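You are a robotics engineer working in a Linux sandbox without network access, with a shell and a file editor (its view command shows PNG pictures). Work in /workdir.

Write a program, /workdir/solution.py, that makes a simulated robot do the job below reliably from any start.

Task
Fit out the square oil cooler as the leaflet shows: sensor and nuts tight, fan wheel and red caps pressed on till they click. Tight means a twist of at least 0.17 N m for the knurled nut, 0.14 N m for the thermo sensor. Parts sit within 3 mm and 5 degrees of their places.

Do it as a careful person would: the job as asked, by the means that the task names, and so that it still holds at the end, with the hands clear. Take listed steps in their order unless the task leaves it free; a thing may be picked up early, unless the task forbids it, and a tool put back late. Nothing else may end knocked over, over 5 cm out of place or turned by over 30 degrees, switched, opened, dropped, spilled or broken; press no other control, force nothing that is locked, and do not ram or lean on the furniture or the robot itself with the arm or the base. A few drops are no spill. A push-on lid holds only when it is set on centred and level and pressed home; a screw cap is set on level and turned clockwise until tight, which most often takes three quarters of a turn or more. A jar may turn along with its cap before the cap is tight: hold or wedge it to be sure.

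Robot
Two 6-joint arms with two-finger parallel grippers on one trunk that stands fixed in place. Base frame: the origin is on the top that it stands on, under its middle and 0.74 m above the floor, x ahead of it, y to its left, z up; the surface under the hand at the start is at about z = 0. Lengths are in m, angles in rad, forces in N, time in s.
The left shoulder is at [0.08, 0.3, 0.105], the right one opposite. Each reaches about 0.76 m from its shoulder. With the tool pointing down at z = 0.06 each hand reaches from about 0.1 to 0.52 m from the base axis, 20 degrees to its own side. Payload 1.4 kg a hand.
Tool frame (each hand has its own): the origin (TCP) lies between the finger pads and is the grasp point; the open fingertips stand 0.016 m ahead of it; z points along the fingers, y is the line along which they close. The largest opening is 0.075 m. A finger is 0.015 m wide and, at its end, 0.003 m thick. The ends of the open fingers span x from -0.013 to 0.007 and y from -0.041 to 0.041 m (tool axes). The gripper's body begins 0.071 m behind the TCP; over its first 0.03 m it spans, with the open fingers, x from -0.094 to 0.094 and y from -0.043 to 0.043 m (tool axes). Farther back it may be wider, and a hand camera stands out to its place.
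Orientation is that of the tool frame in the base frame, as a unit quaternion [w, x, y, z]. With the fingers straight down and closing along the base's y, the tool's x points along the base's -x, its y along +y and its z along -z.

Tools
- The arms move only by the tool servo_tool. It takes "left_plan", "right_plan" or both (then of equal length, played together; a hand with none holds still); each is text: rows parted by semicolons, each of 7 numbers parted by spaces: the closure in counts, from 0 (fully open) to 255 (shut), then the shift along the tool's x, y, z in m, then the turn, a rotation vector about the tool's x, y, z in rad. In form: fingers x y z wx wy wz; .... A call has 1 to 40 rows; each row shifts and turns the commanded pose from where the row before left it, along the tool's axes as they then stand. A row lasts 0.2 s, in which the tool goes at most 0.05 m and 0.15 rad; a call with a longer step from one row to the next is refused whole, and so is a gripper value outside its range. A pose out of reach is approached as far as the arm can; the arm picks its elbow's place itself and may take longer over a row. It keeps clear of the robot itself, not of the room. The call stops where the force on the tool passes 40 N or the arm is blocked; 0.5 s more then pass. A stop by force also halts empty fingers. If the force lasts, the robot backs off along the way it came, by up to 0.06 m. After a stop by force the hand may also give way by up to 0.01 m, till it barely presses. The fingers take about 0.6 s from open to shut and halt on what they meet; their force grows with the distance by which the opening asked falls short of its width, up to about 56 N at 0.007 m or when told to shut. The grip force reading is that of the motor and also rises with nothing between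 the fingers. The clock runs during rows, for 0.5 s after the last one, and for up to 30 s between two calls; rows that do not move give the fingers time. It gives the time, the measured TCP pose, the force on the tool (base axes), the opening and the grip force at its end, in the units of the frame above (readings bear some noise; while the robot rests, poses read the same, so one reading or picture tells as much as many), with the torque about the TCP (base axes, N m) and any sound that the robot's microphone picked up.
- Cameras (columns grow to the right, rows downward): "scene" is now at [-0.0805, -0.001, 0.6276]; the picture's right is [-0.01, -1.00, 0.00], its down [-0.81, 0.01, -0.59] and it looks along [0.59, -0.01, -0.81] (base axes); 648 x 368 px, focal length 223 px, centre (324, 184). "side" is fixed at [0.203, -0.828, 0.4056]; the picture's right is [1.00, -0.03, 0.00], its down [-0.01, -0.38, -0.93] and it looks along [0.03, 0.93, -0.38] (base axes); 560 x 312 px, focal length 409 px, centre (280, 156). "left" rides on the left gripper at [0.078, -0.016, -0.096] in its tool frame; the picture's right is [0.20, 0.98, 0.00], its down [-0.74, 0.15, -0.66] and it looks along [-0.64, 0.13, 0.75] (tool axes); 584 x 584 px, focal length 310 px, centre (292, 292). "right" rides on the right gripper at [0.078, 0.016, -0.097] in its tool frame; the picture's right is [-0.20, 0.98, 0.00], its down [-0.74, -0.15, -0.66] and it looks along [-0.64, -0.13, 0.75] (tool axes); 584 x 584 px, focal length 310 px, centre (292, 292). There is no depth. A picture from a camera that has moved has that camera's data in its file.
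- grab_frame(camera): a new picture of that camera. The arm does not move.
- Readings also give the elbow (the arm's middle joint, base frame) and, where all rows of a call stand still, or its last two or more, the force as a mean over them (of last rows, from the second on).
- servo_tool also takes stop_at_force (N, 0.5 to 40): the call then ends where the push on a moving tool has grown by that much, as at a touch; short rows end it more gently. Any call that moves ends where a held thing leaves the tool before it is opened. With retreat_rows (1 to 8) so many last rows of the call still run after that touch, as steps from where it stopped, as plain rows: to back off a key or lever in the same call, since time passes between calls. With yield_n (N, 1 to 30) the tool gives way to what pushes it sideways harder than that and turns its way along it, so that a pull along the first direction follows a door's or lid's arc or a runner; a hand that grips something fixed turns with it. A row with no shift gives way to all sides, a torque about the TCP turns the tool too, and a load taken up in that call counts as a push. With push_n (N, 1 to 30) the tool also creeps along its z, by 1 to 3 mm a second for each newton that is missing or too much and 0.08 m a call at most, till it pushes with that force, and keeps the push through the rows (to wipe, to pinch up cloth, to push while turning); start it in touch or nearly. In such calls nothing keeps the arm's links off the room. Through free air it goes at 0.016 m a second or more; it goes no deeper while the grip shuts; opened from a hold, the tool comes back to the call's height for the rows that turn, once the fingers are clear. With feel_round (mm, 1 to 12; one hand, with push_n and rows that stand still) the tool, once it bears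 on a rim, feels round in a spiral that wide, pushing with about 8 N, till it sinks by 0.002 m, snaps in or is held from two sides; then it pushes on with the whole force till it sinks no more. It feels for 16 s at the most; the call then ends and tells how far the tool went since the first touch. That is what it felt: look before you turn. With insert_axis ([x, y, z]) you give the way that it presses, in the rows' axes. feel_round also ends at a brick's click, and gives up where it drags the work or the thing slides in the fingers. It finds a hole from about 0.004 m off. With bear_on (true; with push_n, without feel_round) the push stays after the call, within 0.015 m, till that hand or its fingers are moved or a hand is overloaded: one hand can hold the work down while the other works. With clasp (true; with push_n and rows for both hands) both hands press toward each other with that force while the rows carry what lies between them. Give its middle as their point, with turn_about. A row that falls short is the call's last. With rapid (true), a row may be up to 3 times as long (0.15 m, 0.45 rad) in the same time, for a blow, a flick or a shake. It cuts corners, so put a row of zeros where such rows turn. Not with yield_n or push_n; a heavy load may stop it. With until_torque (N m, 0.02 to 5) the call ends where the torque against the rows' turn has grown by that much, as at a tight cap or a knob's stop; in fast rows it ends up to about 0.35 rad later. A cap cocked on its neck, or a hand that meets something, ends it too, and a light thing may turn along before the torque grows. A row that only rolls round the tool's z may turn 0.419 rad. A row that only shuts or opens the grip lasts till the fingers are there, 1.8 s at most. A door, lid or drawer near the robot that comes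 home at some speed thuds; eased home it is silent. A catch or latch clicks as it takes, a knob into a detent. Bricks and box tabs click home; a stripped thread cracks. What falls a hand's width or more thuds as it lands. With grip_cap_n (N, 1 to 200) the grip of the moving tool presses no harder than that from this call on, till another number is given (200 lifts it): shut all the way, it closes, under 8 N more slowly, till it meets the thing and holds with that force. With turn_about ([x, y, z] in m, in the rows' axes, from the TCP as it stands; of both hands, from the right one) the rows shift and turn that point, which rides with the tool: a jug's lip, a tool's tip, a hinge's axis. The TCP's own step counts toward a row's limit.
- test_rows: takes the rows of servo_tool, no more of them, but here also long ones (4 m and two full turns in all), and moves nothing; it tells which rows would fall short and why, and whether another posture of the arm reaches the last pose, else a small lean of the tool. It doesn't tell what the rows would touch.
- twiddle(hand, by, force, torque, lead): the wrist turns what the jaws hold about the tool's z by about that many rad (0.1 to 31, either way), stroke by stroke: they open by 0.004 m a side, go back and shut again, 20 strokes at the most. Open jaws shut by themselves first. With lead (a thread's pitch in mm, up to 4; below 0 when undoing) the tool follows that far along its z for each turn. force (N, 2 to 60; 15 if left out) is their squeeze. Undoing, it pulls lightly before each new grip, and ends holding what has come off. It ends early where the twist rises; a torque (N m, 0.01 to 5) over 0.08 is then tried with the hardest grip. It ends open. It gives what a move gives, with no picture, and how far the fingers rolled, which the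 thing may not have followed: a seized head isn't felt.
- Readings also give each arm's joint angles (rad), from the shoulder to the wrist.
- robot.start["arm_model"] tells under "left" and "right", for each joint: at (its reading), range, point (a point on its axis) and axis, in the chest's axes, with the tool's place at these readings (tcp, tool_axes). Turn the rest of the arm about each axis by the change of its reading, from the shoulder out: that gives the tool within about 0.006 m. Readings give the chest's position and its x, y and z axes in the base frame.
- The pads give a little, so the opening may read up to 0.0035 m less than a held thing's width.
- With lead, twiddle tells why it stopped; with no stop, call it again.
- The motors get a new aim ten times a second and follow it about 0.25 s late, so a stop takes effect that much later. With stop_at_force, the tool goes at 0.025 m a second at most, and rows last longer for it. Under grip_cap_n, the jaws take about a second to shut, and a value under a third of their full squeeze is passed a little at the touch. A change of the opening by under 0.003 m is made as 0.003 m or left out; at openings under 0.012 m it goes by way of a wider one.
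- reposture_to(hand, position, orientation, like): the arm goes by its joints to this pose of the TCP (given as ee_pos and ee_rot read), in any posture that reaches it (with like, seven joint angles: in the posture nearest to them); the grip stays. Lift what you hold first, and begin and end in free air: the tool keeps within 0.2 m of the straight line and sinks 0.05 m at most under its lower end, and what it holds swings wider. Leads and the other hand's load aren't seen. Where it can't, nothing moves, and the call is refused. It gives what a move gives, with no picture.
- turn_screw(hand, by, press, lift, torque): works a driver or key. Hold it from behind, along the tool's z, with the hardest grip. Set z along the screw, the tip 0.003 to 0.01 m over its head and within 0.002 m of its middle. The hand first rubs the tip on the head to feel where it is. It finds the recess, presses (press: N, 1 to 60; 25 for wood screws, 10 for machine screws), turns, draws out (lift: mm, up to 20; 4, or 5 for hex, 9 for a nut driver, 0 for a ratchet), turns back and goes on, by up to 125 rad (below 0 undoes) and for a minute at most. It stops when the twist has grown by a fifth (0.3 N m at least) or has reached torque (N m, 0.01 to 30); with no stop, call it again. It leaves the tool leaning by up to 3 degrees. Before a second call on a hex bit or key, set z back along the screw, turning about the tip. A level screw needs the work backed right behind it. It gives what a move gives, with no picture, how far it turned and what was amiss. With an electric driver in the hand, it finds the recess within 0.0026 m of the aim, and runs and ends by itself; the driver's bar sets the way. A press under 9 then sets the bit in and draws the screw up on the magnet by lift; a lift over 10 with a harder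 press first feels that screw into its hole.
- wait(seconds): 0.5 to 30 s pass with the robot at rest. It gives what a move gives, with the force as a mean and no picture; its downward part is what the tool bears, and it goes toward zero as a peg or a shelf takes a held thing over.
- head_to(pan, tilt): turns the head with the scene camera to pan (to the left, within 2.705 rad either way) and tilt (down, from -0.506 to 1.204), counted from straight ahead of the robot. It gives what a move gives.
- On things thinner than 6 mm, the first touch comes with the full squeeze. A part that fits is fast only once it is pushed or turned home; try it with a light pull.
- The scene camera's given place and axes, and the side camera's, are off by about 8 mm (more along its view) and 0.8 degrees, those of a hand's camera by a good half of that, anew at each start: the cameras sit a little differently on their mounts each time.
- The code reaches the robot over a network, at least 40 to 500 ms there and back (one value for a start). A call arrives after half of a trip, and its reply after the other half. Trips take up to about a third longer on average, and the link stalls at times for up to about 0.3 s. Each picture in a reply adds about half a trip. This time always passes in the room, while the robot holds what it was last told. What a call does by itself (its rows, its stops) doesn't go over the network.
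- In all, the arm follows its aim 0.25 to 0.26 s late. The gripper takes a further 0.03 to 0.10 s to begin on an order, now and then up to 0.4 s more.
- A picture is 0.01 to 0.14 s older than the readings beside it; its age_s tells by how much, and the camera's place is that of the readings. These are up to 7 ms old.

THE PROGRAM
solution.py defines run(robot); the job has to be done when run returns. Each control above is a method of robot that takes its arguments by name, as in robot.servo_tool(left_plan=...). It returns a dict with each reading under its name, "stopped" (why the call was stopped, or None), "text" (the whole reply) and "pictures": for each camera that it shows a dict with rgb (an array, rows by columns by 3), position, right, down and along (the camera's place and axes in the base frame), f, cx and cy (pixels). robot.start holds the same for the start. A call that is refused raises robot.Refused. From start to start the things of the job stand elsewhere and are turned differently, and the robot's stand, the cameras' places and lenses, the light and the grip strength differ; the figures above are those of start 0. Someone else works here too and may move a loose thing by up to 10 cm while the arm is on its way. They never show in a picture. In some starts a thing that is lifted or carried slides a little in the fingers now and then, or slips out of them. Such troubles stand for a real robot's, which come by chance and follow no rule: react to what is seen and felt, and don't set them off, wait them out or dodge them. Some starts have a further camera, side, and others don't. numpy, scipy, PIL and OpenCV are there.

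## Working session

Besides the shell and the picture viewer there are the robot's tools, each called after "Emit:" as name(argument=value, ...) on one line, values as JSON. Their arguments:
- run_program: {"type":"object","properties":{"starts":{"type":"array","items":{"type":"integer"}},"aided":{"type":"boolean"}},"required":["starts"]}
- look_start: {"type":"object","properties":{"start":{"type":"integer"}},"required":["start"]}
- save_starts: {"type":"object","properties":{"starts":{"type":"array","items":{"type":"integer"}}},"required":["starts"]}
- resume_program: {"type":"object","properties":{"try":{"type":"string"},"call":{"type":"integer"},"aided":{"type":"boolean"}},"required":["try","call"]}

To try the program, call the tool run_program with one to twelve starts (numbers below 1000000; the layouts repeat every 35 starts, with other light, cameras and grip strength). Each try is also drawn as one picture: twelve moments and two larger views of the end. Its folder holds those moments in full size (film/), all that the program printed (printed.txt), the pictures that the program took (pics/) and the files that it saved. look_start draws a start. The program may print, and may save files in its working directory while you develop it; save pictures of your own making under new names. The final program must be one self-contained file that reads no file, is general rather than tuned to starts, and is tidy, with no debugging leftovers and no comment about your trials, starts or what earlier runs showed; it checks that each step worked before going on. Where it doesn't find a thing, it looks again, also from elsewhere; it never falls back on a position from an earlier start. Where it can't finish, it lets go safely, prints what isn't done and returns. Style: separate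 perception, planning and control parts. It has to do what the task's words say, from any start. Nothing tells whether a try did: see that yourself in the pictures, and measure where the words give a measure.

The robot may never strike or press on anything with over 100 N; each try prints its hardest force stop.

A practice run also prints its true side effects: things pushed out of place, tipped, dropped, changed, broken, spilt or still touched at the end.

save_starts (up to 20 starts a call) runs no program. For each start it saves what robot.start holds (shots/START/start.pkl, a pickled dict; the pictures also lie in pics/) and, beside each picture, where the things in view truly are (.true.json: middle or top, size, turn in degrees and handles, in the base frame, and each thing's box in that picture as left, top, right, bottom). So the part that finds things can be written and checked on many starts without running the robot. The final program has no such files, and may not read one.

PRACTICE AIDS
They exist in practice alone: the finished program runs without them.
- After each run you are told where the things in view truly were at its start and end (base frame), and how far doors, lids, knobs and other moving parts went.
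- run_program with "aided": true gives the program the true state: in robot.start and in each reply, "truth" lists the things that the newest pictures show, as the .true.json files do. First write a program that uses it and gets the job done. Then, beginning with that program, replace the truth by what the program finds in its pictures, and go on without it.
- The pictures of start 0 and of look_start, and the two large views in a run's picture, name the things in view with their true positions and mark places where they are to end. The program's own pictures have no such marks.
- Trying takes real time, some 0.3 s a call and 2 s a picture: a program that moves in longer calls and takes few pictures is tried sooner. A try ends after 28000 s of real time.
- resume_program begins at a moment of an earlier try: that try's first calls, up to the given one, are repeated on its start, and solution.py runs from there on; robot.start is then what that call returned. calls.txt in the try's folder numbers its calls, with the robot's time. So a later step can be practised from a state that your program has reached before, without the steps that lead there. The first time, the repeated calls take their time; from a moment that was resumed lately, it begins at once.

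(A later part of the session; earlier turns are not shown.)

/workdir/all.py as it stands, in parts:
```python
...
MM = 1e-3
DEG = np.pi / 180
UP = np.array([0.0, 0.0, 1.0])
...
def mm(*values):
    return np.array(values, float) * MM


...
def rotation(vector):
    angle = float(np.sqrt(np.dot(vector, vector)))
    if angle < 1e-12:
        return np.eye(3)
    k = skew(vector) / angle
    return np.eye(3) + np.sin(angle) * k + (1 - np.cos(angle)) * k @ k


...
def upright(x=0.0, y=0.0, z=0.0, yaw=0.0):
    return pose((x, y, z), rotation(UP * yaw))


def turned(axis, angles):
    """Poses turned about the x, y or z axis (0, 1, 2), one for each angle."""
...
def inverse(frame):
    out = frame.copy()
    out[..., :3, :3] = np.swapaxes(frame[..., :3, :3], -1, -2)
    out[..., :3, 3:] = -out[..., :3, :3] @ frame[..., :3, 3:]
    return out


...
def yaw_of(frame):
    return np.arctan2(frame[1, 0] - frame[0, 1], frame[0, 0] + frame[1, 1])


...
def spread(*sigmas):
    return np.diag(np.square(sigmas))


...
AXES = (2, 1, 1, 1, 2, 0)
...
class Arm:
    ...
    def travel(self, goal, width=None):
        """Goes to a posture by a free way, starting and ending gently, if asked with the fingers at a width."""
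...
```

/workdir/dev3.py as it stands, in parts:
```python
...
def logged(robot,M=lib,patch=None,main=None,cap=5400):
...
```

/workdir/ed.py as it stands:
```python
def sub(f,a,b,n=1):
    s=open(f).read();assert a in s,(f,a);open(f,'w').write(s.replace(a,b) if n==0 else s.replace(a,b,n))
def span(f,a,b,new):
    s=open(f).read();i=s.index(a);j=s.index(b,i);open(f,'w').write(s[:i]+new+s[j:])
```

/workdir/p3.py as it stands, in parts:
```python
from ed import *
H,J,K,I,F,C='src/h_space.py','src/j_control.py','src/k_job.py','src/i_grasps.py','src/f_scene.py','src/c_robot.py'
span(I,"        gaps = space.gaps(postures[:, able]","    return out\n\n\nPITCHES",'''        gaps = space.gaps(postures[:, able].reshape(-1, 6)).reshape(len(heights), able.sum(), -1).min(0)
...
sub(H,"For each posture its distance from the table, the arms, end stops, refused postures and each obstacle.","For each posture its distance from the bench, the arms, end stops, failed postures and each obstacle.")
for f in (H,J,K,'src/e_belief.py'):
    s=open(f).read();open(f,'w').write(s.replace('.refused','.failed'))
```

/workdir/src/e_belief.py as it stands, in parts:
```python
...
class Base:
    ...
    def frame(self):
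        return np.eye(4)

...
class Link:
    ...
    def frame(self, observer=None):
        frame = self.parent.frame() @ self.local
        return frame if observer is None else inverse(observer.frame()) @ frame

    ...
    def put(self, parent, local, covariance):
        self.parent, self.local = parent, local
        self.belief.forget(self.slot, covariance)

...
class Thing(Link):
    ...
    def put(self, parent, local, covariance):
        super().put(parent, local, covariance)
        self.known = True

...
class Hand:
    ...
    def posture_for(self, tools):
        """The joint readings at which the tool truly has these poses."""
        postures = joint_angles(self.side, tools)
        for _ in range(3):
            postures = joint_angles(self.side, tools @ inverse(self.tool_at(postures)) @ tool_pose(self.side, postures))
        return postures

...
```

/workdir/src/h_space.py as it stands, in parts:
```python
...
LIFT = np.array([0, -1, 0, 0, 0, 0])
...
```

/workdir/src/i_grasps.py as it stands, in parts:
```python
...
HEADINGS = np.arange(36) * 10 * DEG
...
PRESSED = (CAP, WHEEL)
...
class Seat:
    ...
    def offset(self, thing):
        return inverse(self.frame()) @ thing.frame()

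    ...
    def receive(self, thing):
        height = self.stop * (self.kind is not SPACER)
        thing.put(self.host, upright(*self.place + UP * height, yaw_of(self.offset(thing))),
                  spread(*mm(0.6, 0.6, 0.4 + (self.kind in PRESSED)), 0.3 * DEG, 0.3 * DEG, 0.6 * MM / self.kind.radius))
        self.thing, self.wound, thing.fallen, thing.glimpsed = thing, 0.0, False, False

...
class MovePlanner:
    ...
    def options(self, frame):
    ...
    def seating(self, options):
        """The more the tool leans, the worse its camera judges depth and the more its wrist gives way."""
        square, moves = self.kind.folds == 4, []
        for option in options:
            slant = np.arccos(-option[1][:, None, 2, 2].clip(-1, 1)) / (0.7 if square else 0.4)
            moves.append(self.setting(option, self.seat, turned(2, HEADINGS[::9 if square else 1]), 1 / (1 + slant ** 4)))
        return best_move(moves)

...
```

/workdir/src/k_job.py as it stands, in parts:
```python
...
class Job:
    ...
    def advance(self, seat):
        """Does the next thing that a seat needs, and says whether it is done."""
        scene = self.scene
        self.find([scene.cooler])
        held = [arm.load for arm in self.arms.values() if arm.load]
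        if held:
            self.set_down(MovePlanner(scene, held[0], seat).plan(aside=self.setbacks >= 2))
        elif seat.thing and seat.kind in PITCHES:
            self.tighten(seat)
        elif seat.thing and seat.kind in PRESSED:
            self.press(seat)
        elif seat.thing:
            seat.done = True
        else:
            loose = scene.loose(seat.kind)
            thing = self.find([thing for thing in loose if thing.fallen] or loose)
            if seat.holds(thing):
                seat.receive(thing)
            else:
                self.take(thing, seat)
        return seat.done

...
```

```bash
cd /workdir
cat src/a_geometry.py src/b_solids.py src/c_models.py
```

```text
"""Fits out the square oil cooler: sensor, caps, spacers, shroud, motor, wheel, guard, nuts.

Perception fits outlines of the known parts to the pictures and learns from them how far the
arms and cameras are from their readings. Planning picks grasps and ways that the joints allow.
Control moves the arms, and the job checks every step before it goes on.
"""
import itertools
from dataclasses import dataclass, field, replace

import cv2
import numpy as np
from scipy.linalg import block_diag
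from scipy.sparse.csgraph import dijkstra
from scipy.spatial import ConvexHull, KDTree
from scipy.spatial.transform import Rotation

MM = 1e-3
DEG = np.pi / 180
UP = np.array([0.0, 0.0, 1.0])


# ======================================================================================
# Geometry: poses are 4 x 4 matrices, a twist is a shift followed by a rotation vector
# ======================================================================================

def mm(*values):
    return np.array(values, float) * MM


def norm(v):
    return np.linalg.norm(v, axis=-1)


def unit(v):
    return v / np.maximum(norm(v), 1e-12)[..., None]


def wrap(angle, period=2 * np.pi):
    return (angle + period / 2) % period - period / 2


def skew(v):
    return np.array([[0, -v[2], v[1]], [v[2], 0, -v[0]], [-v[1], v[0], 0]], float)


def rotation(vector):
    angle = float(np.sqrt(np.dot(vector, vector)))
    if angle < 1e-12:
        return np.eye(3)
    k = skew(vector) / angle
    return np.eye(3) + np.sin(angle) * k + (1 - np.cos(angle)) * k @ k


def rotation_vector(matrix):
    return Rotation.from_matrix(matrix[:3, :3]).as_rotvec()


def pose(position=(0, 0, 0), matrix=None):
    out = np.eye(4)
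    out[:3, 3] = position
    if matrix is not None:
        out[:3, :3] = matrix
    return out


def upright(x=0.0, y=0.0, z=0.0, yaw=0.0):
    return pose((x, y, z), rotation(UP * yaw))


def turned(axis, angles):
    """Poses turned about the x, y or z axis (0, 1, 2), one for each angle."""
    a, b = (axis + 1) % 3, (axis + 2) % 3
    out = np.tile(np.eye(4), np.shape(angles) + (1, 1))
    out[..., a, a] = out[..., b, b] = np.cos(angles)
    out[..., b, a], out[..., a, b] = np.sin(angles), -np.sin(angles)
    return out


def inverse(frame):
    out = frame.copy()
    out[..., :3, :3] = np.swapaxes(frame[..., :3, :3], -1, -2)
    out[..., :3, 3:] = -out[..., :3, :3] @ frame[..., :3, 3:]
    return out


def apply(frame, points):
    return np.asarray(points) @ frame[:3, :3].T + frame[:3, 3]


def from_twist(twist):
    return pose(twist[:3], rotation(twist[3:]))


def to_twist(frame):
    return np.r_[frame[:3, 3], rotation_vector(frame)]


def adjoint(frame):
    """Takes a small twist given in a frame to the frame's parent."""
    r = frame[:3, :3]
    return np.block([[r, skew(frame[:3, 3]) @ r], [np.zeros((3, 3)), r]])


def shifted(frame, shift):
    return pose(shift) @ frame


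def raised(frame, height):
    return shifted(frame, UP * height)


def yaw_of(frame):
    return np.arctan2(frame[1, 0] - frame[0, 1], frame[0, 0] + frame[1, 1])


def tilt_of(frame):
    return np.arccos(np.clip(frame[2, 2], -1, 1))


def spread(*sigmas):
    return np.diag(np.square(sigmas))


# ======================================================================================
# Perception: solids, their outlines, and what they hide
# ======================================================================================
# An outline is a list of strokes (points, tangents, shade). The inside of a stroke lies to
# its left; shade is +1 where the inside is the brighter side, -1 the darker, 0 either.

def straight_stroke(a, b, shade, gap):
    count = max(2, int(norm(b - a) / gap + 0.37))
    along = (np.arange(count) + 0.5) / count
    return a + along[:, None] * (b - a), np.tile(unit(b - a), (count, 1)), shade


def round_stroke(centre, radius, shade, gap):
    count = max(20, int(2 * np.pi * radius / gap))
    angle = np.arange(count) * 2 * np.pi / count
    c, s = np.cos(angle), np.sin(angle)
    return centre + radius * np.c_[c, s, 0 * c], np.c_[-s, c, 0 * c], shade


@dataclass
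class Line:
    a: np.ndarray
    b: np.ndarray
    shade: int = 0
    gap: float = 4 * MM

    def strokes(self, eye):
        return [straight_stroke(self.a, self.b, self.shade, self.gap)]

    def hides(self, points, eye):
        return False


@dataclass
class Rod:
    a: np.ndarray
    b: np.ndarray
    radius: float
    shade: int = 0
    gap: float = 4 * MM

    def strokes(self, eye):
        axis = unit(self.b - self.a)
        out = eye - self.a - axis * np.dot(eye - self.a, axis)
        lean = min(1.0, self.radius / max(norm(out), 1e-9))
        front = unit(out) * self.radius * lean
        side = np.cross(axis, unit(out)) * self.radius * np.sqrt(1 - lean ** 2)
        if lean == 1.0:
            return []
        return [straight_stroke(self.a + front + side, self.b + front + side, self.shade, self.gap),
                straight_stroke(self.b + front - side, self.a + front - side, self.shade, self.gap)]

    def hides(self, points, eye):
        return False


@dataclass
class Hoop:
    """A level ring of round wire."""
    radius: float
    height: float
    wire: float
    gap: float = 5 * MM

    def strokes(self, eye):
        points, tangents, _ = round_stroke(UP * self.height, self.radius, 0, self.gap)
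        side = unit(np.cross(tangents, eye - points)) * self.wire
        return [(points + side, tangents, 0), (points - side, -tangents, 0)]

    def hides(self, points, eye):
        return False


@dataclass
class Tube:
    """An upright cylinder. Its edges: t top, s sides, f foot, h bore's top, i bore's foot."""
    x: float
    y: float
    radius: float
    low: float
    high: float
    bore: float = 0.0
    edges: dict = field(default_factory=dict)
    gap: float = 2 * MM

    def strokes(self, eye):
        foot, top = np.array([self.x, self.y, self.low]), np.array([self.x, self.y, self.high])
        rings = {"t": (top, self.radius), "f": (foot, self.radius),
                 "h": (top, self.bore), "i": (foot, self.bore)}
        out = []
        for name, shade in self.edges.items():
            if name == "s":
                out += Rod(foot, top, self.radius, shade, self.gap).strokes(eye)
            else:
                out.append(round_stroke(*rings[name], shade, self.gap))
        return out

    def hides(self, points, eye):
        slack = 0.1 * MM
        ray = eye - points
        rise = np.where(np.abs(ray[:, 2]) < 1e-9, 1e-9, ray[:, 2])
        ends = (np.array([[self.low + slack], [self.high - slack]]) - points[:, 2]) / rise
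        first, last = np.maximum(ends.min(0), 0), np.minimum(ends.max(0), 1)
        start, way = points[:, :2] - (self.x, self.y), ray[:, :2]
        nearest = np.clip(-(start * way).sum(1) / ((way * way).sum(1) + 1e-12), first, last)
        near, enter, leave = (norm(start + way * t[:, None]) for t in (nearest, first, last))
        return ((first < last) & (near < self.radius - slack)
                & (np.maximum(enter, leave) > self.bore + slack))


class Block:
    """A convex body that only hides things."""

    def __init__(self, corners):
        self.corners = np.asarray(corners, float)
        self.faces = np.unique(ConvexHull(self.corners).equations.round(7), axis=0)

    def strokes(self, eye):
        return []

    def hides(self, points, eye):
        height = points @ self.faces[:, :3].T + self.faces[:, 3] + 0.1 * MM
        slope = (eye - points) @ self.faces[:, :3].T
        slope[np.abs(slope) < 1e-12] = 1e-12
        crossing = -height / slope
        first = np.where(slope < 0, crossing, 0).max(1).clip(0)
        return first < np.where(slope > 0, crossing, 1).min(1).clip(max=1)


@dataclass
class Balls:
    centres: np.ndarray
    radii: np.ndarray

    def hides(self, points, eye):
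        ahead = unit(points - eye) @ (self.centres - eye).T
        reached = np.clip(ahead, 0, norm(points - eye)[:, None])
        return (norm(self.centres - eye) ** 2 - reached * (2 * ahead - reached) < self.radii ** 2).any(1)


def hidden(bodies, points, eye):
    """Which points the bodies, pairs of (solids, pose), hide from the eye."""
    out = np.zeros(len(points), bool)
    for solids, frame in bodies:
        back = inverse(frame)
        local, local_eye = apply(back, points), apply(back, eye)
        for solid in solids:
            out |= solid.hides(local, local_eye)
    return out


# ======================================================================================
# Perception: models of the things (sizes in mm, origins in the middle of their feet)
# ======================================================================================

def tube(radius, low, high, bore=0.0, at=(0, 0), gap=2.0, **edges):
    return Tube(*mm(*at, radius, low, high, bore), edges, gap * MM)


def chain(points, shade=0, gap=4.0, closed=False):
    points = mm(*points, *points[:closed])
    return [Line(a, b, shade, gap * MM) for a, b in zip(points, points[1:])]


def box_corners(x, y, z):
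    return mm(*itertools.product(x, y, z))


CORNERS = [(72, 72), (-72, 72), (-72, -72), (72, -72)]
PORTS = [(114, -40), (-114, -40)]
SENSOR_BOSS = (114, 40)


def cooler_marks():
    """What tells the cooler's two ends apart."""
    label = [(-129.2, 9.8, 46), (-98.9, 9.8, 46), (-98.9, 60.1, 46), (-129.2, 60.1, 46)]
    out = chain(label, 0, 3, True) + [tube(12.7, 46, 55.4, 7.25, SENSOR_BOSS, t=0, h=-1, f=0)]
    for port in PORTS:
        out += [tube(8.75, 51.7, 64, 6.15, port, t=0, h=-1, s=0), tube(15, 46, 51.7, 0, port, t=0, f=0)]
    return out


def cooler_solids():
    out = [Rod(mm(-84, y, 43.7), mm(84, y, 43.7), 1.5 * MM, 1, 7 * MM) for y in np.linspace(-60, 60, 10)]
    for corner in CORNERS:
        out += [tube(2.85, 45, 122, at=corner, gap=3, s=0), tube(2.85, 122, 136.5, at=corner, gap=1.5, s=0)]
    for side in (1, -1):
        out += chain([(side * 136.7, -80, 44.8), (side * 136.7, 80, 44.8)])
        out += chain([(86, side * 84.4, 44.9), (-86, side * 84.4, 44.9)])
        out += chain([(side * 87.8, -side * 60, 45.5), (side * 87.8, side * 60, 45.5)], -1, 2)
        for end in (1, -1):
            out += chain([(end * 94, side * 83.6, 44.8), (end * 132, side * 83.6, 44.8)])
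    return out + cooler_marks() + [Block(box_corners((-136, 136), (-83, 83), (0, 41)))]


def shroud_solids():
    out = [tube(69.9, 0, 60, 66.9, gap=4, t=0, h=0, f=-1, i=1, s=-1),
           tube(27.85, 0, 14, 25.3, t=0, h=0, f=-1), tube(25.3, 0, 5)]
    for corner in CORNERS:
        spoke = upright(yaw=np.arctan2(corner[1], corner[0]))
        out += [tube(8.74, 0.6, 59.7, 3.61, corner, t=0, h=-1, s=-1, f=-1),
                Block(apply(spoke, box_corners((69, 93), (-2, 2), (0, 60)))),
                Rod(*apply(spoke, mm((30, 0, 3.2), (64, 0, 3.2))), 4.3 * MM, -1, 3 * MM)]
    return out


def guard_solids():
    out = [tube(18.6, 0, 16.7, t=0, s=-1, f=-1)] + [Hoop(*mm(28.9 + 10 * ring, 2.5, 1.05)) for ring in range(5)]
    for corner in CORNERS:
        spoke = upright(yaw=np.arctan2(corner[1], corner[0]))
        out += [tube(7.75, 0.4, 3.8, 3.65, corner, t=0, h=0, f=0),
                Rod(*apply(spoke, mm((20, 0, 3.3), (94, 0, 3.3))), 1.0 * MM)]
    return out


def wheel_solids():
    out = [tube(20.9, 12.3, 23.6, t=0, s=0, f=0), tube(20.9, 0, 12.3)]
    blade = np.array([(17.1, -9.6, 3.3), (58.6, -19.5, 3.3), (63.3, -0.6, 8.7), (59, 18.6, 14.1), (18.9, 1.9, 14.1)])
    for turn in turned(2, np.arange(7) * 2 * np.pi / 7):
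        corners = apply(turn, blade)
        out += chain(corners) + [Block(mm(*corners, *(corners - UP)))]
    return out


def motor_solids():
    return [tube(24, 0.8, 25.8, t=0, s=0, f=0), tube(24, 14.9, 21.4, t=1, f=-1), tube(3.95, 26, 39.3, s=0, t=0)]


def sensor_solids():
    foot, top = ([apply(turn, (0, 13.5, z)) for turn in turned(2, np.arange(6) * np.pi / 3)] for z in (8, 20.1))
    out = chain(foot, 0, 2, True) + chain(top, 0, 2, True) + [Block(mm(*foot, *top))]
    out += [line for edge in zip(foot, top) for line in chain(edge, 0, 2)]
    return out + [tube(8.85, 20.1, 27.6, t=0, s=-1, f=-1), tube(6.8, 0.6, 8, s=0, f=0)]


def finger_outline(width):
    edge = np.array([(5.4, 24.2, -50), (5.6, 16.5, -32), (5.6, 8.5, -13), (5.5, 6.1, 0), (4.9, 3.8, 16),
                     (4.9, 0.8, 16), (-6.3, 0.8, 15), (-18.1, 0.8, 2), (-30.6, 1.6, -12), (-52.4, 3.05, -36)])
    edge[:, 1] += width / 2 / MM
    return chain(edge, -1, 2.5) + chain(edge[::-1] * (1, -1, 1), -1, 2.5)


def gripper_blocks(width):
    """What the gripper hides from its own camera."""
    sections = ((17, -7, 5), (-13, -33, 10), (-62, -82, 32))
    rings = [box_corners((back, 7), (0, thick), (z,)) + (0, width / 2, 0) for z, back, thick in sections]
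    fingers = [Block(np.vstack(pair) * (1, side, 1)) for pair in zip(rings, rings[1:]) for side in (1, -1)]
    return fingers + [Block(box_corners((-90, 0), (-50, 50), (-120, -62)))]


@dataclass
class Bulk:
    """The room that a thing takes up: a box whose upright edges are rounded. It may lean ahead."""
    middle: np.ndarray
    half: np.ndarray
    rounding: float
    lean: float = 0.0

    def distance(self, points):
        """Measured level; under zero within its rounding."""
        return norm(np.maximum(np.abs(points - self.middle) - self.half, 0)[..., :2]) - self.rounding


def post(radius, high, at=(0, 0)):
    return Bulk(mm(*at, high / 2), mm(0, 0, high / 2), radius * MM)


def crate(x, y, z):
    ends = mm(x, y, z)
    return Bulk(ends.mean(1), np.ptp(ends, axis=1) / 2, 0.0)


def wreath(count, radius, z, size):
    """Balls (x, y, z, radius) in a ring."""
    angles = (np.arange(count) + 0.5) * 2 * np.pi / count
    return [(radius * np.cos(angle), radius * np.sin(angle), z, size) for angle in angles]


@dataclass(eq=False)
class Kind:
    name: str
    count: int
    radius: float
    height: float
    folds: int              # how often it looks the same in one turn; 0 where it is round
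    solids: list
    bulks: list = None      # it as an obstacle
    balls: list = None      # it as a load
    roughness: float = 0.15  # by how much its outline may be wrong
    clarity: float = 1.0    # how much of its outline shows as edges, compared with other things
    rests: tuple = ()       # how else it can lie: its tilt in degrees and the height of its middle

    def __post_init__(self):
        size = min(self.radius, self.height / 2)
        self.bulks = self.bulks or [post(self.radius, self.height)]
        self.balls = mm(*(self.balls or wreath(4, self.radius - size, size, size)))
        self.radius, self.height, self.roughness = mm(self.radius, self.height, self.roughness)
        self.middle, self.large = UP * self.height / 2, self.radius > 50 * MM
        self.rests = [pose(mm(0, 0, lift)) @ turned(1, tilt * DEG) @ pose(-self.middle) for tilt, lift in self.rests]

    def settled(self, frame):
        """How it comes to lie on the bench when it is let go in this pose."""
        if tilt_of(frame) < 30 * DEG or not self.rests:
            return upright(*frame[:2, 3], 0, yaw_of(frame))
        rest = min(self.rests, key=lambda rest: abs(tilt_of(rest) - tilt_of(frame)))
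        return upright(*apply(frame, self.middle)[:2], 0, np.arctan2(frame[1, 2], frame[0, 2])) @ rest


COOLER = Kind("oil cooler", 1, 150, 138, 1, cooler_solids(),
              [crate((-138, 138), (-86, 86), (0, 46)), post(12.7, 55.4, SENSOR_BOSS)]
              + [post(3, 138, corner) for corner in CORNERS] + [post(9, 64, port) for port in PORTS])
SHROUD = Kind("fan shroud", 1, 110, 60, 4, shroud_solids(),
              [post(9, 60, corner) for corner in CORNERS] + [post(28, 14)]
              + [post(4, 60, at[:2]) for at in wreath(32, 68.5, 0, 0) + wreath(4, 82, 0, 0)],
              wreath(12, 55, 15, 15) + wreath(4, 102, 9, 9) + wreath(4, 102, 51, 9) + wreath(4, 20, 15, 15))
GUARD = Kind("fan guard", 1, 109, 17, 4, guard_solids(),
             [post(18.6, 17), post(70, 4)] + [post(8, 4, corner) for corner in CORNERS],
             wreath(20, 62, 5, 5) + wreath(12, 38, 5, 5) + wreath(4, 102, 7, 7) + wreath(4, 82, 5, 5), clarity=0.85)
WHEEL = Kind("fan wheel", 1, 62.5, 24, 7, wheel_solids(), [post(21, 24), post(63, 14)],
             wreath(16, 55, 7, 7) + wreath(8, 30, 7, 7))
MOTOR = Kind("fan motor", 1, 24, 40, 0, motor_solids(), [post(24, 26), post(4, 40)],
             rests=((90, 24), (145, 18.7)))
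SENSOR = Kind("thermo sensor", 1, 13.3, 35, 6, sensor_solids(), rests=((90, 11.7), (58, 15)))
CAP = Kind("port cap", 2, 13, 16, 0, [tube(12.9, 0.3, 15.5, t=0, s=0, f=0), tube(10.35, 0.3, 0.3, f=1)],
           rests=((90, 13), (180, 8)))
SPACER = Kind("rubber spacer", 4, 10, 12, 0, [tube(9.95, 0.5, 11.5, 3.45, t=0, h=0, s=-1, f=-1, i=0)],
              rests=((90, 10),))
NUT = Kind("knurled nut", 4, 12, 16, 0,
           [tube(12, 5.1, 15.6, 3.15, t=0, h=-1, s=0, f=0), tube(6.8, 0.3, 5.1, 4.6, t=0, s=0, f=0),
            tube(3.35, 0.8, 0.8, f=1)], rests=((90, 12), (180, 8), (45, 10.5)))
PARTS = [COOLER, SHROUD, GUARD, WHEEL, MOTOR, SENSOR, CAP, NUT, SPACER]

# What stands about. The bench's origin lies on its left edge, under a shelf; a leaflet's in
# the middle of its lower edge. The right end of the bench is taken up by another job.
BENCH_TOP = crate((-62, 731), (-1030, 0), (0, 0))
OTHER_JOB = (150, 500), (-1400, -1045), (0, 130)
BENCH = Kind("bench", 1, 1500, 0, 1,
             chain([(-62, -1200, 0), (-62, 0, 0), (731, 0, 0), (731, -250, 0)], -1, 15)
             + chain([(600, 45, 205), (97, 45, 205), (97, 295, 205)], 0, 15)
             + chain([(600, 45, 187), (97, 45, 187)], 0, 15) + [Block(box_corners(*OTHER_JOB))],
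             [crate((85, 740), (35, 600), (0, 600)), crate((735, 800), (-2000, 600), (0, 900)), crate(*OTHER_JOB)],
             roughness=6)
LEAFLET = Kind("leaflet", 2, 260, 265, 1,
               chain([(0, 210, 3), (0, -210, 3), (148, -210, 265), (148, 210, 265)], 1, 15, True)
               + [Block(mm(*[(x, y, z) for y in (-210, 210) for x, z in ((0, 0), (149, 264), (190, 0))]))],
               [Bulk(mm(75, 0, 132), mm(7, 213, 156), 0.0, 29.5 * DEG), crate((-8, 190), (-212, 212), (0, 3))],
               roughness=2)
TRAY = Kind("scrap tray", 1, 82, 26, 2,
            chain([(60, 53, 25), (-60, 53, 25), (-60, -53, 25), (60, -53, 25)], 0, 8, True)
            + [Block(box_corners((-59, 59), (-52, 52), (0, 24)))], [crate((-63, 63), (-56, 56), (0, 27))], roughness=3)
INSULATOR = Kind("burnt insulator", 1, 14, 32, 0,
                 [tube(14, 0.3, 10, t=0, s=-1, f=-1), tube(10.3, 10, 31.7, 7.6, t=0, h=-1, s=-1)], roughness=1)
CLUTTER = [TRAY, INSULATOR]
KINDS = sorted([BENCH, LEAFLET] + CLUTTER + PARTS, key=lambda kind: -kind.radius)
```

```bash
cd /workdir && sed -n '966p;1302p;1458p;1609p;1698p;1757p' all.py; cat src/g_finder.py
```

```text
        seats = [frame @ turned(axis, -angle) for frame, axis, angle in zip(self.frames, AXES, self.posture + self.play)]
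            yield pose(spot + lift * (eye - spot) / eye[2], Rotation.from_rotvec(tilt * hinge).as_matrix() @ frame[:3, :3])
        postures = np.vstack([self.hand.posture_for(np.array(tools)), posture + np.outer((0.08, 0.18, 0.3, 0.45), LIFT)])
                  spread(*mm(0.6, 0.6, 0.4 + (self.kind in PRESSED)), 0.3 * DEG, 0.3 * DEG, 0.6 * MM / self.kind.radius))
            moves.append(self.setting(option, self.seat, turned(2, HEADINGS[::9 if square else 1]), 1 / (1 + slant ** 4)))
        options = [(thing.parent, inverse(thing.local)[None], np.ones(1))] if held else list(self.options(thing.frame()))
# ======================================================================================
# Perception: finding things by their colours
# ======================================================================================

def ring(radius, z, count=8):
    return mm(*wreath(count, radius, z, 0))[:, :3]


def oblong(x, y, z):
    return mm(*[(x * i, y * j, z) for i in (-1, -0.5, 0, 0.5, 1) for j in (-1, 0, 1) if j or abs(i) == 1])


# For each kind its tint, points that have the tint, and points round it that have not.
LOOKS = {
    COOLER: ("grey", [oblong(122, 68, 44), oblong(60, 25, 44)], oblong(165, 110, 25)),
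    SHROUD: ("black", [ring(68, 30, 12), ring(18, 6, 4), ring(102, 50, 4), ring(102, 10, 4), ring(95, 30, 4)],
             apply(turned(2, 45 * DEG), np.vstack([ring(105, 30, 4), ring(120, 30, 4)]))),
    GUARD: ("black", [ring(13, 12)], ring(38, 8, 12)),
    TRAY: ("red", [oblong(45, 38, 15)], oblong(85, 78, 15)),
    WHEEL: ("orange", [ring(14, 20, 6), ring(42, 8, 12)], ring(80, 8, 12)),
    MOTOR: ("steel", [ring(9, 26, 4), ring(19, 26)], ring(42, 16, 10)),
    INSULATOR: ("black", [ring(9, 6, 5), ring(5, 26, 5)], ring(36, 16, 10)),
    SENSOR: ("brass", [ring(9, 13)], ring(27, 12, 10)),
    CAP: ("red", [ring(9, 11)], ring(25, 8, 10)),
    NUT: ("brass", [ring(8, 12)], ring(23, 10, 10)),
    SPACER: ("deep black", [ring(6.5, 8)], ring(19, 6, 10)),
}


def ramp(value, start, end):
    return np.clip((value - start) / (end - start), 0, 1)


class Finder:
    """Looks in one view for the things whose places are not known."""

    def __init__(self, view):
        self.view, self.scene, self.picture = view, view.scene, view.picture
        self.back = inverse(view.camera.frame())
        self.tints = self.tint_maps(self.open_pixels())

    def pixels(self, points):
        return self.picture.project(apply(self.back, points))

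    def blinds(self):
        return [thing for thing in self.scene.known() if thing.kind is not GUARD]

    def open_pixels(self):
        """A mask of where the bench top is not hidden by anything known."""
        size, cell = self.picture.size, 6
        grid = np.stack(np.meshgrid(*[np.arange(cell / 2, length, cell) for length in size]), -1)
        rays, eye = self.picture.rays(grid.reshape(-1, 2)), inverse(self.back)
        points = rays * ((eye[2, 3] - 10 * MM) / np.maximum(-rays @ eye[2, :3], 0.1))[:, None]
        covers = self.view.robot_covers() + [(thing.kind.solids, self.back @ thing.frame()) for thing in self.blinds()]
        on_bench = BENCH_TOP.distance(apply(inverse(self.back @ self.scene.bench.frame()), points)) < 20 * MM
        mask = (on_bench & ~hidden(covers, points, np.zeros(3))).reshape(grid.shape[:2])
        return cv2.resize(mask.astype(np.float32), tuple(size)) > 0.9

    def tint_maps(self, mask):
        """How much each pixel has each tint, judged against the bench top's colour."""
        shade = np.log(self.picture.smooth + 6)
        bench = (shade[mask] if mask.sum() > 1000 else shade.reshape(-1, 3))[::7]
        shade = shade - np.median(bench[bench.mean(1) >= np.median(bench.mean(1))], 0)
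        light, red, yellow = shade.mean(2), shade[..., 0] - shade[..., 1], shade[..., 1] - shade[..., 2]
        black = ramp(light, -0.5, -0.85) * ramp(yellow, 0.25, 0.1) * ramp(red, 0.25, 0.12)
        tints = {"red": ramp(red, 0.45, 0.85) * ramp(yellow, 0.55, 0.25),
                 "orange": ramp(red, 0.35, 0.55) * ramp(yellow, 0.4, 0.7),
                 "brass": ramp(yellow, 0.12, 0.33) * ramp(red, 0.5, 0.35),
                 "steel": ramp(red + yellow, -0.05, -0.15), "black": black,
                 "grey": np.maximum(black, ramp(red + yellow, -0.04, -0.11))}
        tints["deep black"] = cv2.morphologyEx(black * ramp(light, -0.3, -1.2), cv2.MORPH_OPEN, np.ones((5, 5)))
        return {name: np.dstack([tint * mask, mask]).astype(np.float32) for name, tint in tints.items()}

    def sample(self, kind, points):
        """For points in the camera's frame: how much of a kind's tint shows there, and whether anything could."""
        return cv2.remap(self.tints[LOOKS[kind][0]], np.float32(self.picture.project(points)), None, cv2.INTER_LINEAR)

    def spots(self, kind):
        return self.scene.free_spots(3 * MM + kind.radius / 15, min(kind.radius / 3, 20 * MM))

    def proposals(self, kind, spots, least=0.45):
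        """Likely poses of a kind of thing, as pairs of score and pose."""
        _, inner, outer = LOOKS[kind]
        spots = spots[self.picture.contains(self.pixels(spots)) & (norm(apply(self.back, spots)) < 50 * kind.radius)]
        if not len(spots):
            return []

        seen = apply(self.back, spots[:32000]).astype(np.float32)

        def mean(points, least):
            tinted, shown = self.sample(kind, seen[:, None] + np.float32(points @ self.back[:3, :3].T)).mean(1).T
            return tinted / np.maximum(shown, least)

        turns = turned(2, np.arange(0, {1: 180, 2: 180, 4: 90}.get(kind.folds, 1), 11.25) * DEG)
        turns = turns[:1] if kind is GUARD else turns
        table = np.array([mean(apply(turn, np.vstack(inner)), 0.65) - mean(apply(turn, outer), 0.3) for turn in turns])
        scores, out = table.max(0), []
        while len(out) < kind.count + 2 + 3 * (kind.radius < 20 * MM) and scores.max() > least:
            best = scores.argmax()
            near = norm(spots[:len(scores)] - spots[best]) < 1.6 * kind.radius
            middle = spots[:len(scores)][near & (scores > scores[best] - 0.03)].mean(0)
            out.append((scores[best], pose(middle) @ turns[table[:, best].argmax()]))
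            scores[near] = 0
        return out

    def trial(self, thing, frame):
        """Fits a thing that is seen in a direction, however unsure the camera's own pose is."""
        kind, camera = thing.kind, self.view.camera
        turn = {0: 0.01, 1: 8, 2: 30, 4: 10}.get(kind.folds, 15) * DEG
        Link.put(thing, self.scene.base, frame, flat_spread(50 * MM, turn))
        sight = unit(inverse(thing.frame(camera))[:3, 3])
        across = block_diag(np.eye(3) - np.outer(sight, sight), np.zeros((3, 3))) / (3 * MM + kind.radius / 18) ** 2
        return self.view.match(thing, np.linalg.inv(np.linalg.inv(thing.doubt(camera)) + across))

    def best_trial(self, thing, frame):
        """Also tries the turns that the colours cannot tell apart."""
        fits = [self.trial(thing, frame)]
        if fits[0].support > 0.3:
            fits += [self.trial(thing, frame @ turned(2, yaw * DEG))
                     for yaw in {COOLER: (180,), GUARD: (30, 60), SENSOR: (30,)}.get(thing.kind, ())]
        return max(fits, key=lambda fit: fit.merit)

    def unknown(self, kind):
        return next((thing for thing in self.scene.all(kind) if not (thing.known or thing.fallen)), None)

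    def discover(self, kinds):
        """Fits all proposals; where two kinds claim one place, the better fit has it."""
        claims, shrouded = [], self.scene.all(SHROUD)[0].parent is self.scene.cooler
        for kind in filter(self.unknown, kinds):
            for score, frame in self.proposals(kind, self.spots(kind)):
                fit = self.best_trial(self.unknown(kind), frame)
                share = min(1.0, fit.share * (2 if kind is COOLER and shrouded else 1))
                if share > 0.4 and fit.support > 0.52 + 0.2 * (1 - share) + 0.15 * (1 - score):
                    claims.append((fit.merit + 0.2 * score, kind, fit.frame))
        for _, kind, seen in sorted(claims, key=lambda claim: -claim[0]):
            eye, thing = self.view.camera.frame(), self.unknown(kind)
            ray = eye[:3, :3] @ seen[:3, 3]
            place = eye[:3, 3] - ray * eye[2, 3] / ray[2]
            if thing and self.scene.clearance(place) > min(kind.radius / 2, 20 * MM):
                fit = self.trial(thing, upright(*place, yaw_of(eye @ seen)))
                if fit.support > View.ENOUGH:
                    self.view.accept(thing, fit, kind.radius, kind.roughness)
                    thing.known = True


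class FallFinder(Finder):
    """Looks for a fallen part. It may lie any way up, on the bench or at some heights on the cooler."""
    PERCHES = {SENSOR: (45, 52), CAP: (45, 54), SPACER: (45,), SHROUD: (52, 132), MOTOR: (45, 63),
               WHEEL: (50, 92, 117), GUARD: (60, 122, 138), NUT: (45, 124)}

    def __init__(self, view, thing):
        self.thing, self.kind = thing, thing.kind
        super().__init__(view)

    def blinds(self):
        return [thing for thing in super().blinds()
                if thing.kind not in PARTS or LOOKS[thing.kind][0] in LOOKS[self.kind][0]]

    def relief(self, frame):
        """By how much the tint is stronger on the part, at a pose in the camera's frame, than just round it."""
        size = np.hypot(self.kind.radius, self.kind.height / 2)
        grid = apply(frame, self.kind.middle) + 1.6 * size * np.mgrid[-1:1:36j, -1:1:36j, :1].T[0]
        shape = hidden([(self.kind.solids, frame)], 3 * grid.reshape(-1, 3), np.zeros(3)).reshape(grid.shape[:2])
        beyond = cv2.distanceTransform(np.uint8(~shape), cv2.DIST_L2, 3)
        inner, outer = (self.sample(self.kind, grid)[area].sum(0) / max(area.sum(), 1)
                        for area in (shape, (beyond > 1.2) & (beyond < 4)))
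        return inner[0] / max(inner[1], 0.6) - outer[0] / max(outer[1], 0.3)

    def leaning(self, frame):
        """How a part that seems to lie flat on the bench may instead lean on the cooler."""
        spot, eye, steps = frame[:3, 3], inverse(self.back)[:3, 3], ring(10, 0, 24)
        hinge = np.cross(UP, unit(steps[self.scene.cooler.distance(spot + steps).argmax()]))
        for tilt in (13 * DEG, 27 * DEG):
            lift = 0.85 * self.kind.radius * np.sin(tilt)
            yield pose(spot + lift * (eye - spot) / eye[2], Rotation.from_rotvec(tilt * hinge).as_matrix() @ frame[:3, :3])

    def places(self):
        scene, kind, step = self.scene, self.kind, 3 * MM + self.kind.radius / 15
        for _, frame in self.proposals(kind, scene.free_spots(step, 4 * MM, scene.all(GUARD)), 0.35):
            yield frame
            if kind.large and scene.cooler.distance(frame[:3, 3]) < kind.radius + 20 * MM:
                yield from self.leaning(frame)
        for height in mm(*self.PERCHES[kind]):
            yield from (frame for _, frame in self.proposals(kind, scene.spots_on_cooler(step, height), 0.25)[:3])

    def guesses(self):
        """Poses that the colours allow, each with its doubt."""
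        kind = self.kind
        attitudes = list(turned(2, np.array({GUARD: (0, 30, 60), SENSOR: (0, 30)}.get(kind, (0,))) * DEG))
        for rest in kind.rests:
            attitudes += [rest] if rest[2, 2] < -0.99 else list(turned(2, np.arange(12) * 30 * DEG) @ rest)
        for place, attitude in itertools.product(self.places(), attitudes):
            if kind.large or self.relief(self.back @ place @ attitude) > 0.25:
                height, tilt = ((8 if kind.large else 3) * MM, 7 * DEG) if place[2, 3] > 0 else (1.5 * MM, 3 * DEG)
                turn = 15 * DEG if kind.folds or abs(attitude[2, 2]) < 0.99 else 0.0
                doubt = spread(*[4 * MM + kind.radius / 12] * 2, height, tilt, tilt, turn)
                level = adjoint(pose(kind.middle, attitude[:3, :3].T))
                yield place @ attitude, level @ doubt @ level.T

    def convinces(self, fit):
        middle = apply(inverse(self.back) @ fit.frame, self.kind.middle)
        taken = any(other.known and norm(other.middle - middle) < 1.5 * self.kind.radius
                    for other in self.scene.all(self.kind))
        if taken or fit.share < 0.4 or fit.support < 0.47:
            return False
        return self.relief(fit.frame) > max(0.3, 2.1 - 0.4 * fit.share - 2 * fit.support)

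    def find(self):
        thing, finds = self.thing, []
        for frame, doubt in self.guesses():
            Link.put(thing, self.scene.base, frame, doubt)
            fit = self.view.match(thing, thing.doubt(self.view.camera))
            if self.convinces(fit):
                finds.append((fit, frame, doubt))
        if finds:
            fit, frame, doubt = max(finds, key=lambda find: find[0].evidence)
            thing.put(self.scene.base, frame, doubt)
            self.view.accept(thing, fit, self.kind.radius, self.kind.roughness)
            thing.glimpsed = True


def discover(view):
    """Finds what it can of the things that are not known: the fallen ones, the large ones, the rest."""
    last_seen = {thing: thing.local for thing in view.scene.things if not thing.known}
    for thing in last_seen:
        if thing.fallen and view.camera is not view.scene.head_camera:
            FallFinder(view, thing).find()
    for large in (True, False):
        kinds = {thing.kind for thing in view.scene.things if not (thing.known or thing.fallen)}
        kinds = [kind for kind in LOOKS if kind in kinds and kind.large == large]
        if set(kinds) & set(PARTS):
            Finder(view).discover(kinds)
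    for thing, local in last_seen.items():
        if not thing.known:
            thing.local = local


def find_room(view):
    """Whether the bench and its leaflets are known, after this view from the head."""
    scene, bench = view.scene, view.scene.bench

    def find(thing, frames, doubt):
        fits = []
        for frame in frames:
            Link.put(thing, scene.base, frame, doubt)
            fits.append(view.match(thing, thing.doubt(view.camera)))
        best = int(np.argmax([fit.merit * (fit.share > 0.3) for fit in fits]))
        if fits[best].support > 0.62 and fits[best].share > 0.3:
            thing.put(scene.base, frames[best], doubt)
            view.accept(thing, fits[best], thing.kind.radius, thing.kind.roughness)

    if not bench.known:
        find(bench, [upright(0, y) for y in np.arange(0.3, 1.2, 0.1)], flat_spread(40 * MM, 0.5 * DEG))
    for leaflet, sides in zip(scene.all(LEAFLET), ((-0.35, -0.5, -0.65), (-0.95, -1.1, -1.25))):
        if bench.known and not leaflet.known:
            find(leaflet, [bench.frame() @ upright(0.52, y) for y in sides], flat_spread(45 * MM, 1.5 * DEG))
    return all(thing.known for thing in scene.all(LEAFLET))
```

```bash
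cd /workdir && cat > p4.py <<'E'
from ed import *
H,J,K,I,F,C='src/h_space.py','src/j_control.py','src/k_job.py','src/i_grasps.py','src/f_scene.py','src/c_robot.py'
sub('src/e_belief.py',"        seats = [frame @ turned(axis, -angle) for frame, axis, angle in zip(self.frames, AXES, self.posture + self.play)]",
"        seats = [frame @ turned(axis, -angle)\n                 for frame, axis, angle in zip(self.frames, AXES, self.posture + self.play)]")
sub('src/g_finder.py',"Rotation.from_rotvec(tilt * hinge).as_matrix()","rotation(tilt * hinge)")
sub(H,"        postures = np.vstack([self.hand.posture_for(np.array(tools)), posture + np.outer((0.08, 0.18, 0.3, 0.45), LIFT)])",
"        lifted = posture + np.outer((0.08, 0.18, 0.3, 0.45), LIFT)\n        postures = np.vstack([self.hand.posture_for(np.array(tools)), lifted])")
span(I,"        thing.put(self.host, upright(*self.place + UP * height","        self.thing, self.wound",'''        doubt = spread(*mm(0.6, 0.6, 0.4 + (self.kind in PRESSED)), 0.3 * DEG, 0.3 * DEG, 0.6 * MM / self.kind.radius)
        thing.put(self.host, upright(*self.place + UP * height, yaw_of(self.offset(thing))), doubt)
''')
sub(I,"        square, moves = self.kind.folds == 4, []\n","        square, moves = self.kind.folds == 4, []\n        attitudes = turned(2, HEADINGS[::9 if square else 1])\n")
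sub(I,"self.seat, turned(2, HEADINGS[::9 if square else 1]), 1 /","self.seat, attitudes, 1 /")
sub(I,"        options = [(thing.parent, inverse(thing.local)[None], np.ones(1))] if held else list(self.options(thing.frame()))\n",
"        if held:\n            options = [(thing.parent, inverse(thing.local)[None], np.ones(1))]\n        else:\n            options = list(self.options(thing.frame()))\n")
E
python3 p4.py; python3 lint.py | tail -1; cat stub_drops.py; timeout 300 python3 ptest.py "[20,0]"
```

```text
long [] lines 2567
import sys; sys.path.insert(0,'/workdir')
import dev3,dev2,drops
def patch(M,log):
    s=dev2.start_no()
    if s in (18,72,74,75,80,83,86,92): drops.patch(M,log,dict(sensor=1,cap=.8,spacer=.5,nut=.75))
    if s in (20,93,94,99): drops.patch(M,log,dict(shroud=1,motor=1,wheel=1,guard=1,nut=.5))
def run(robot): dev3.logged(robot,patch=patch,cap=3800)
20 28s seR5L5/11 spR10L10 spR10L10 nuR0L10/23
0 21s guR25 nuR0L10/24
```

```bash
cd /workdir && cat > stub_plain.py <<'E'
import sys; sys.path.insert(0,'/workdir')
import dev3
def run(robot): dev3.logged(robot,cap=5400)
E
cp stub_plain.py solution.py; rm -rf src_027; cp -r src src_027; df -h /workdir | tail -1; du -sh runs
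```

```text
/dev/vda        252G   16G   66G  20% /
13G	runs
```

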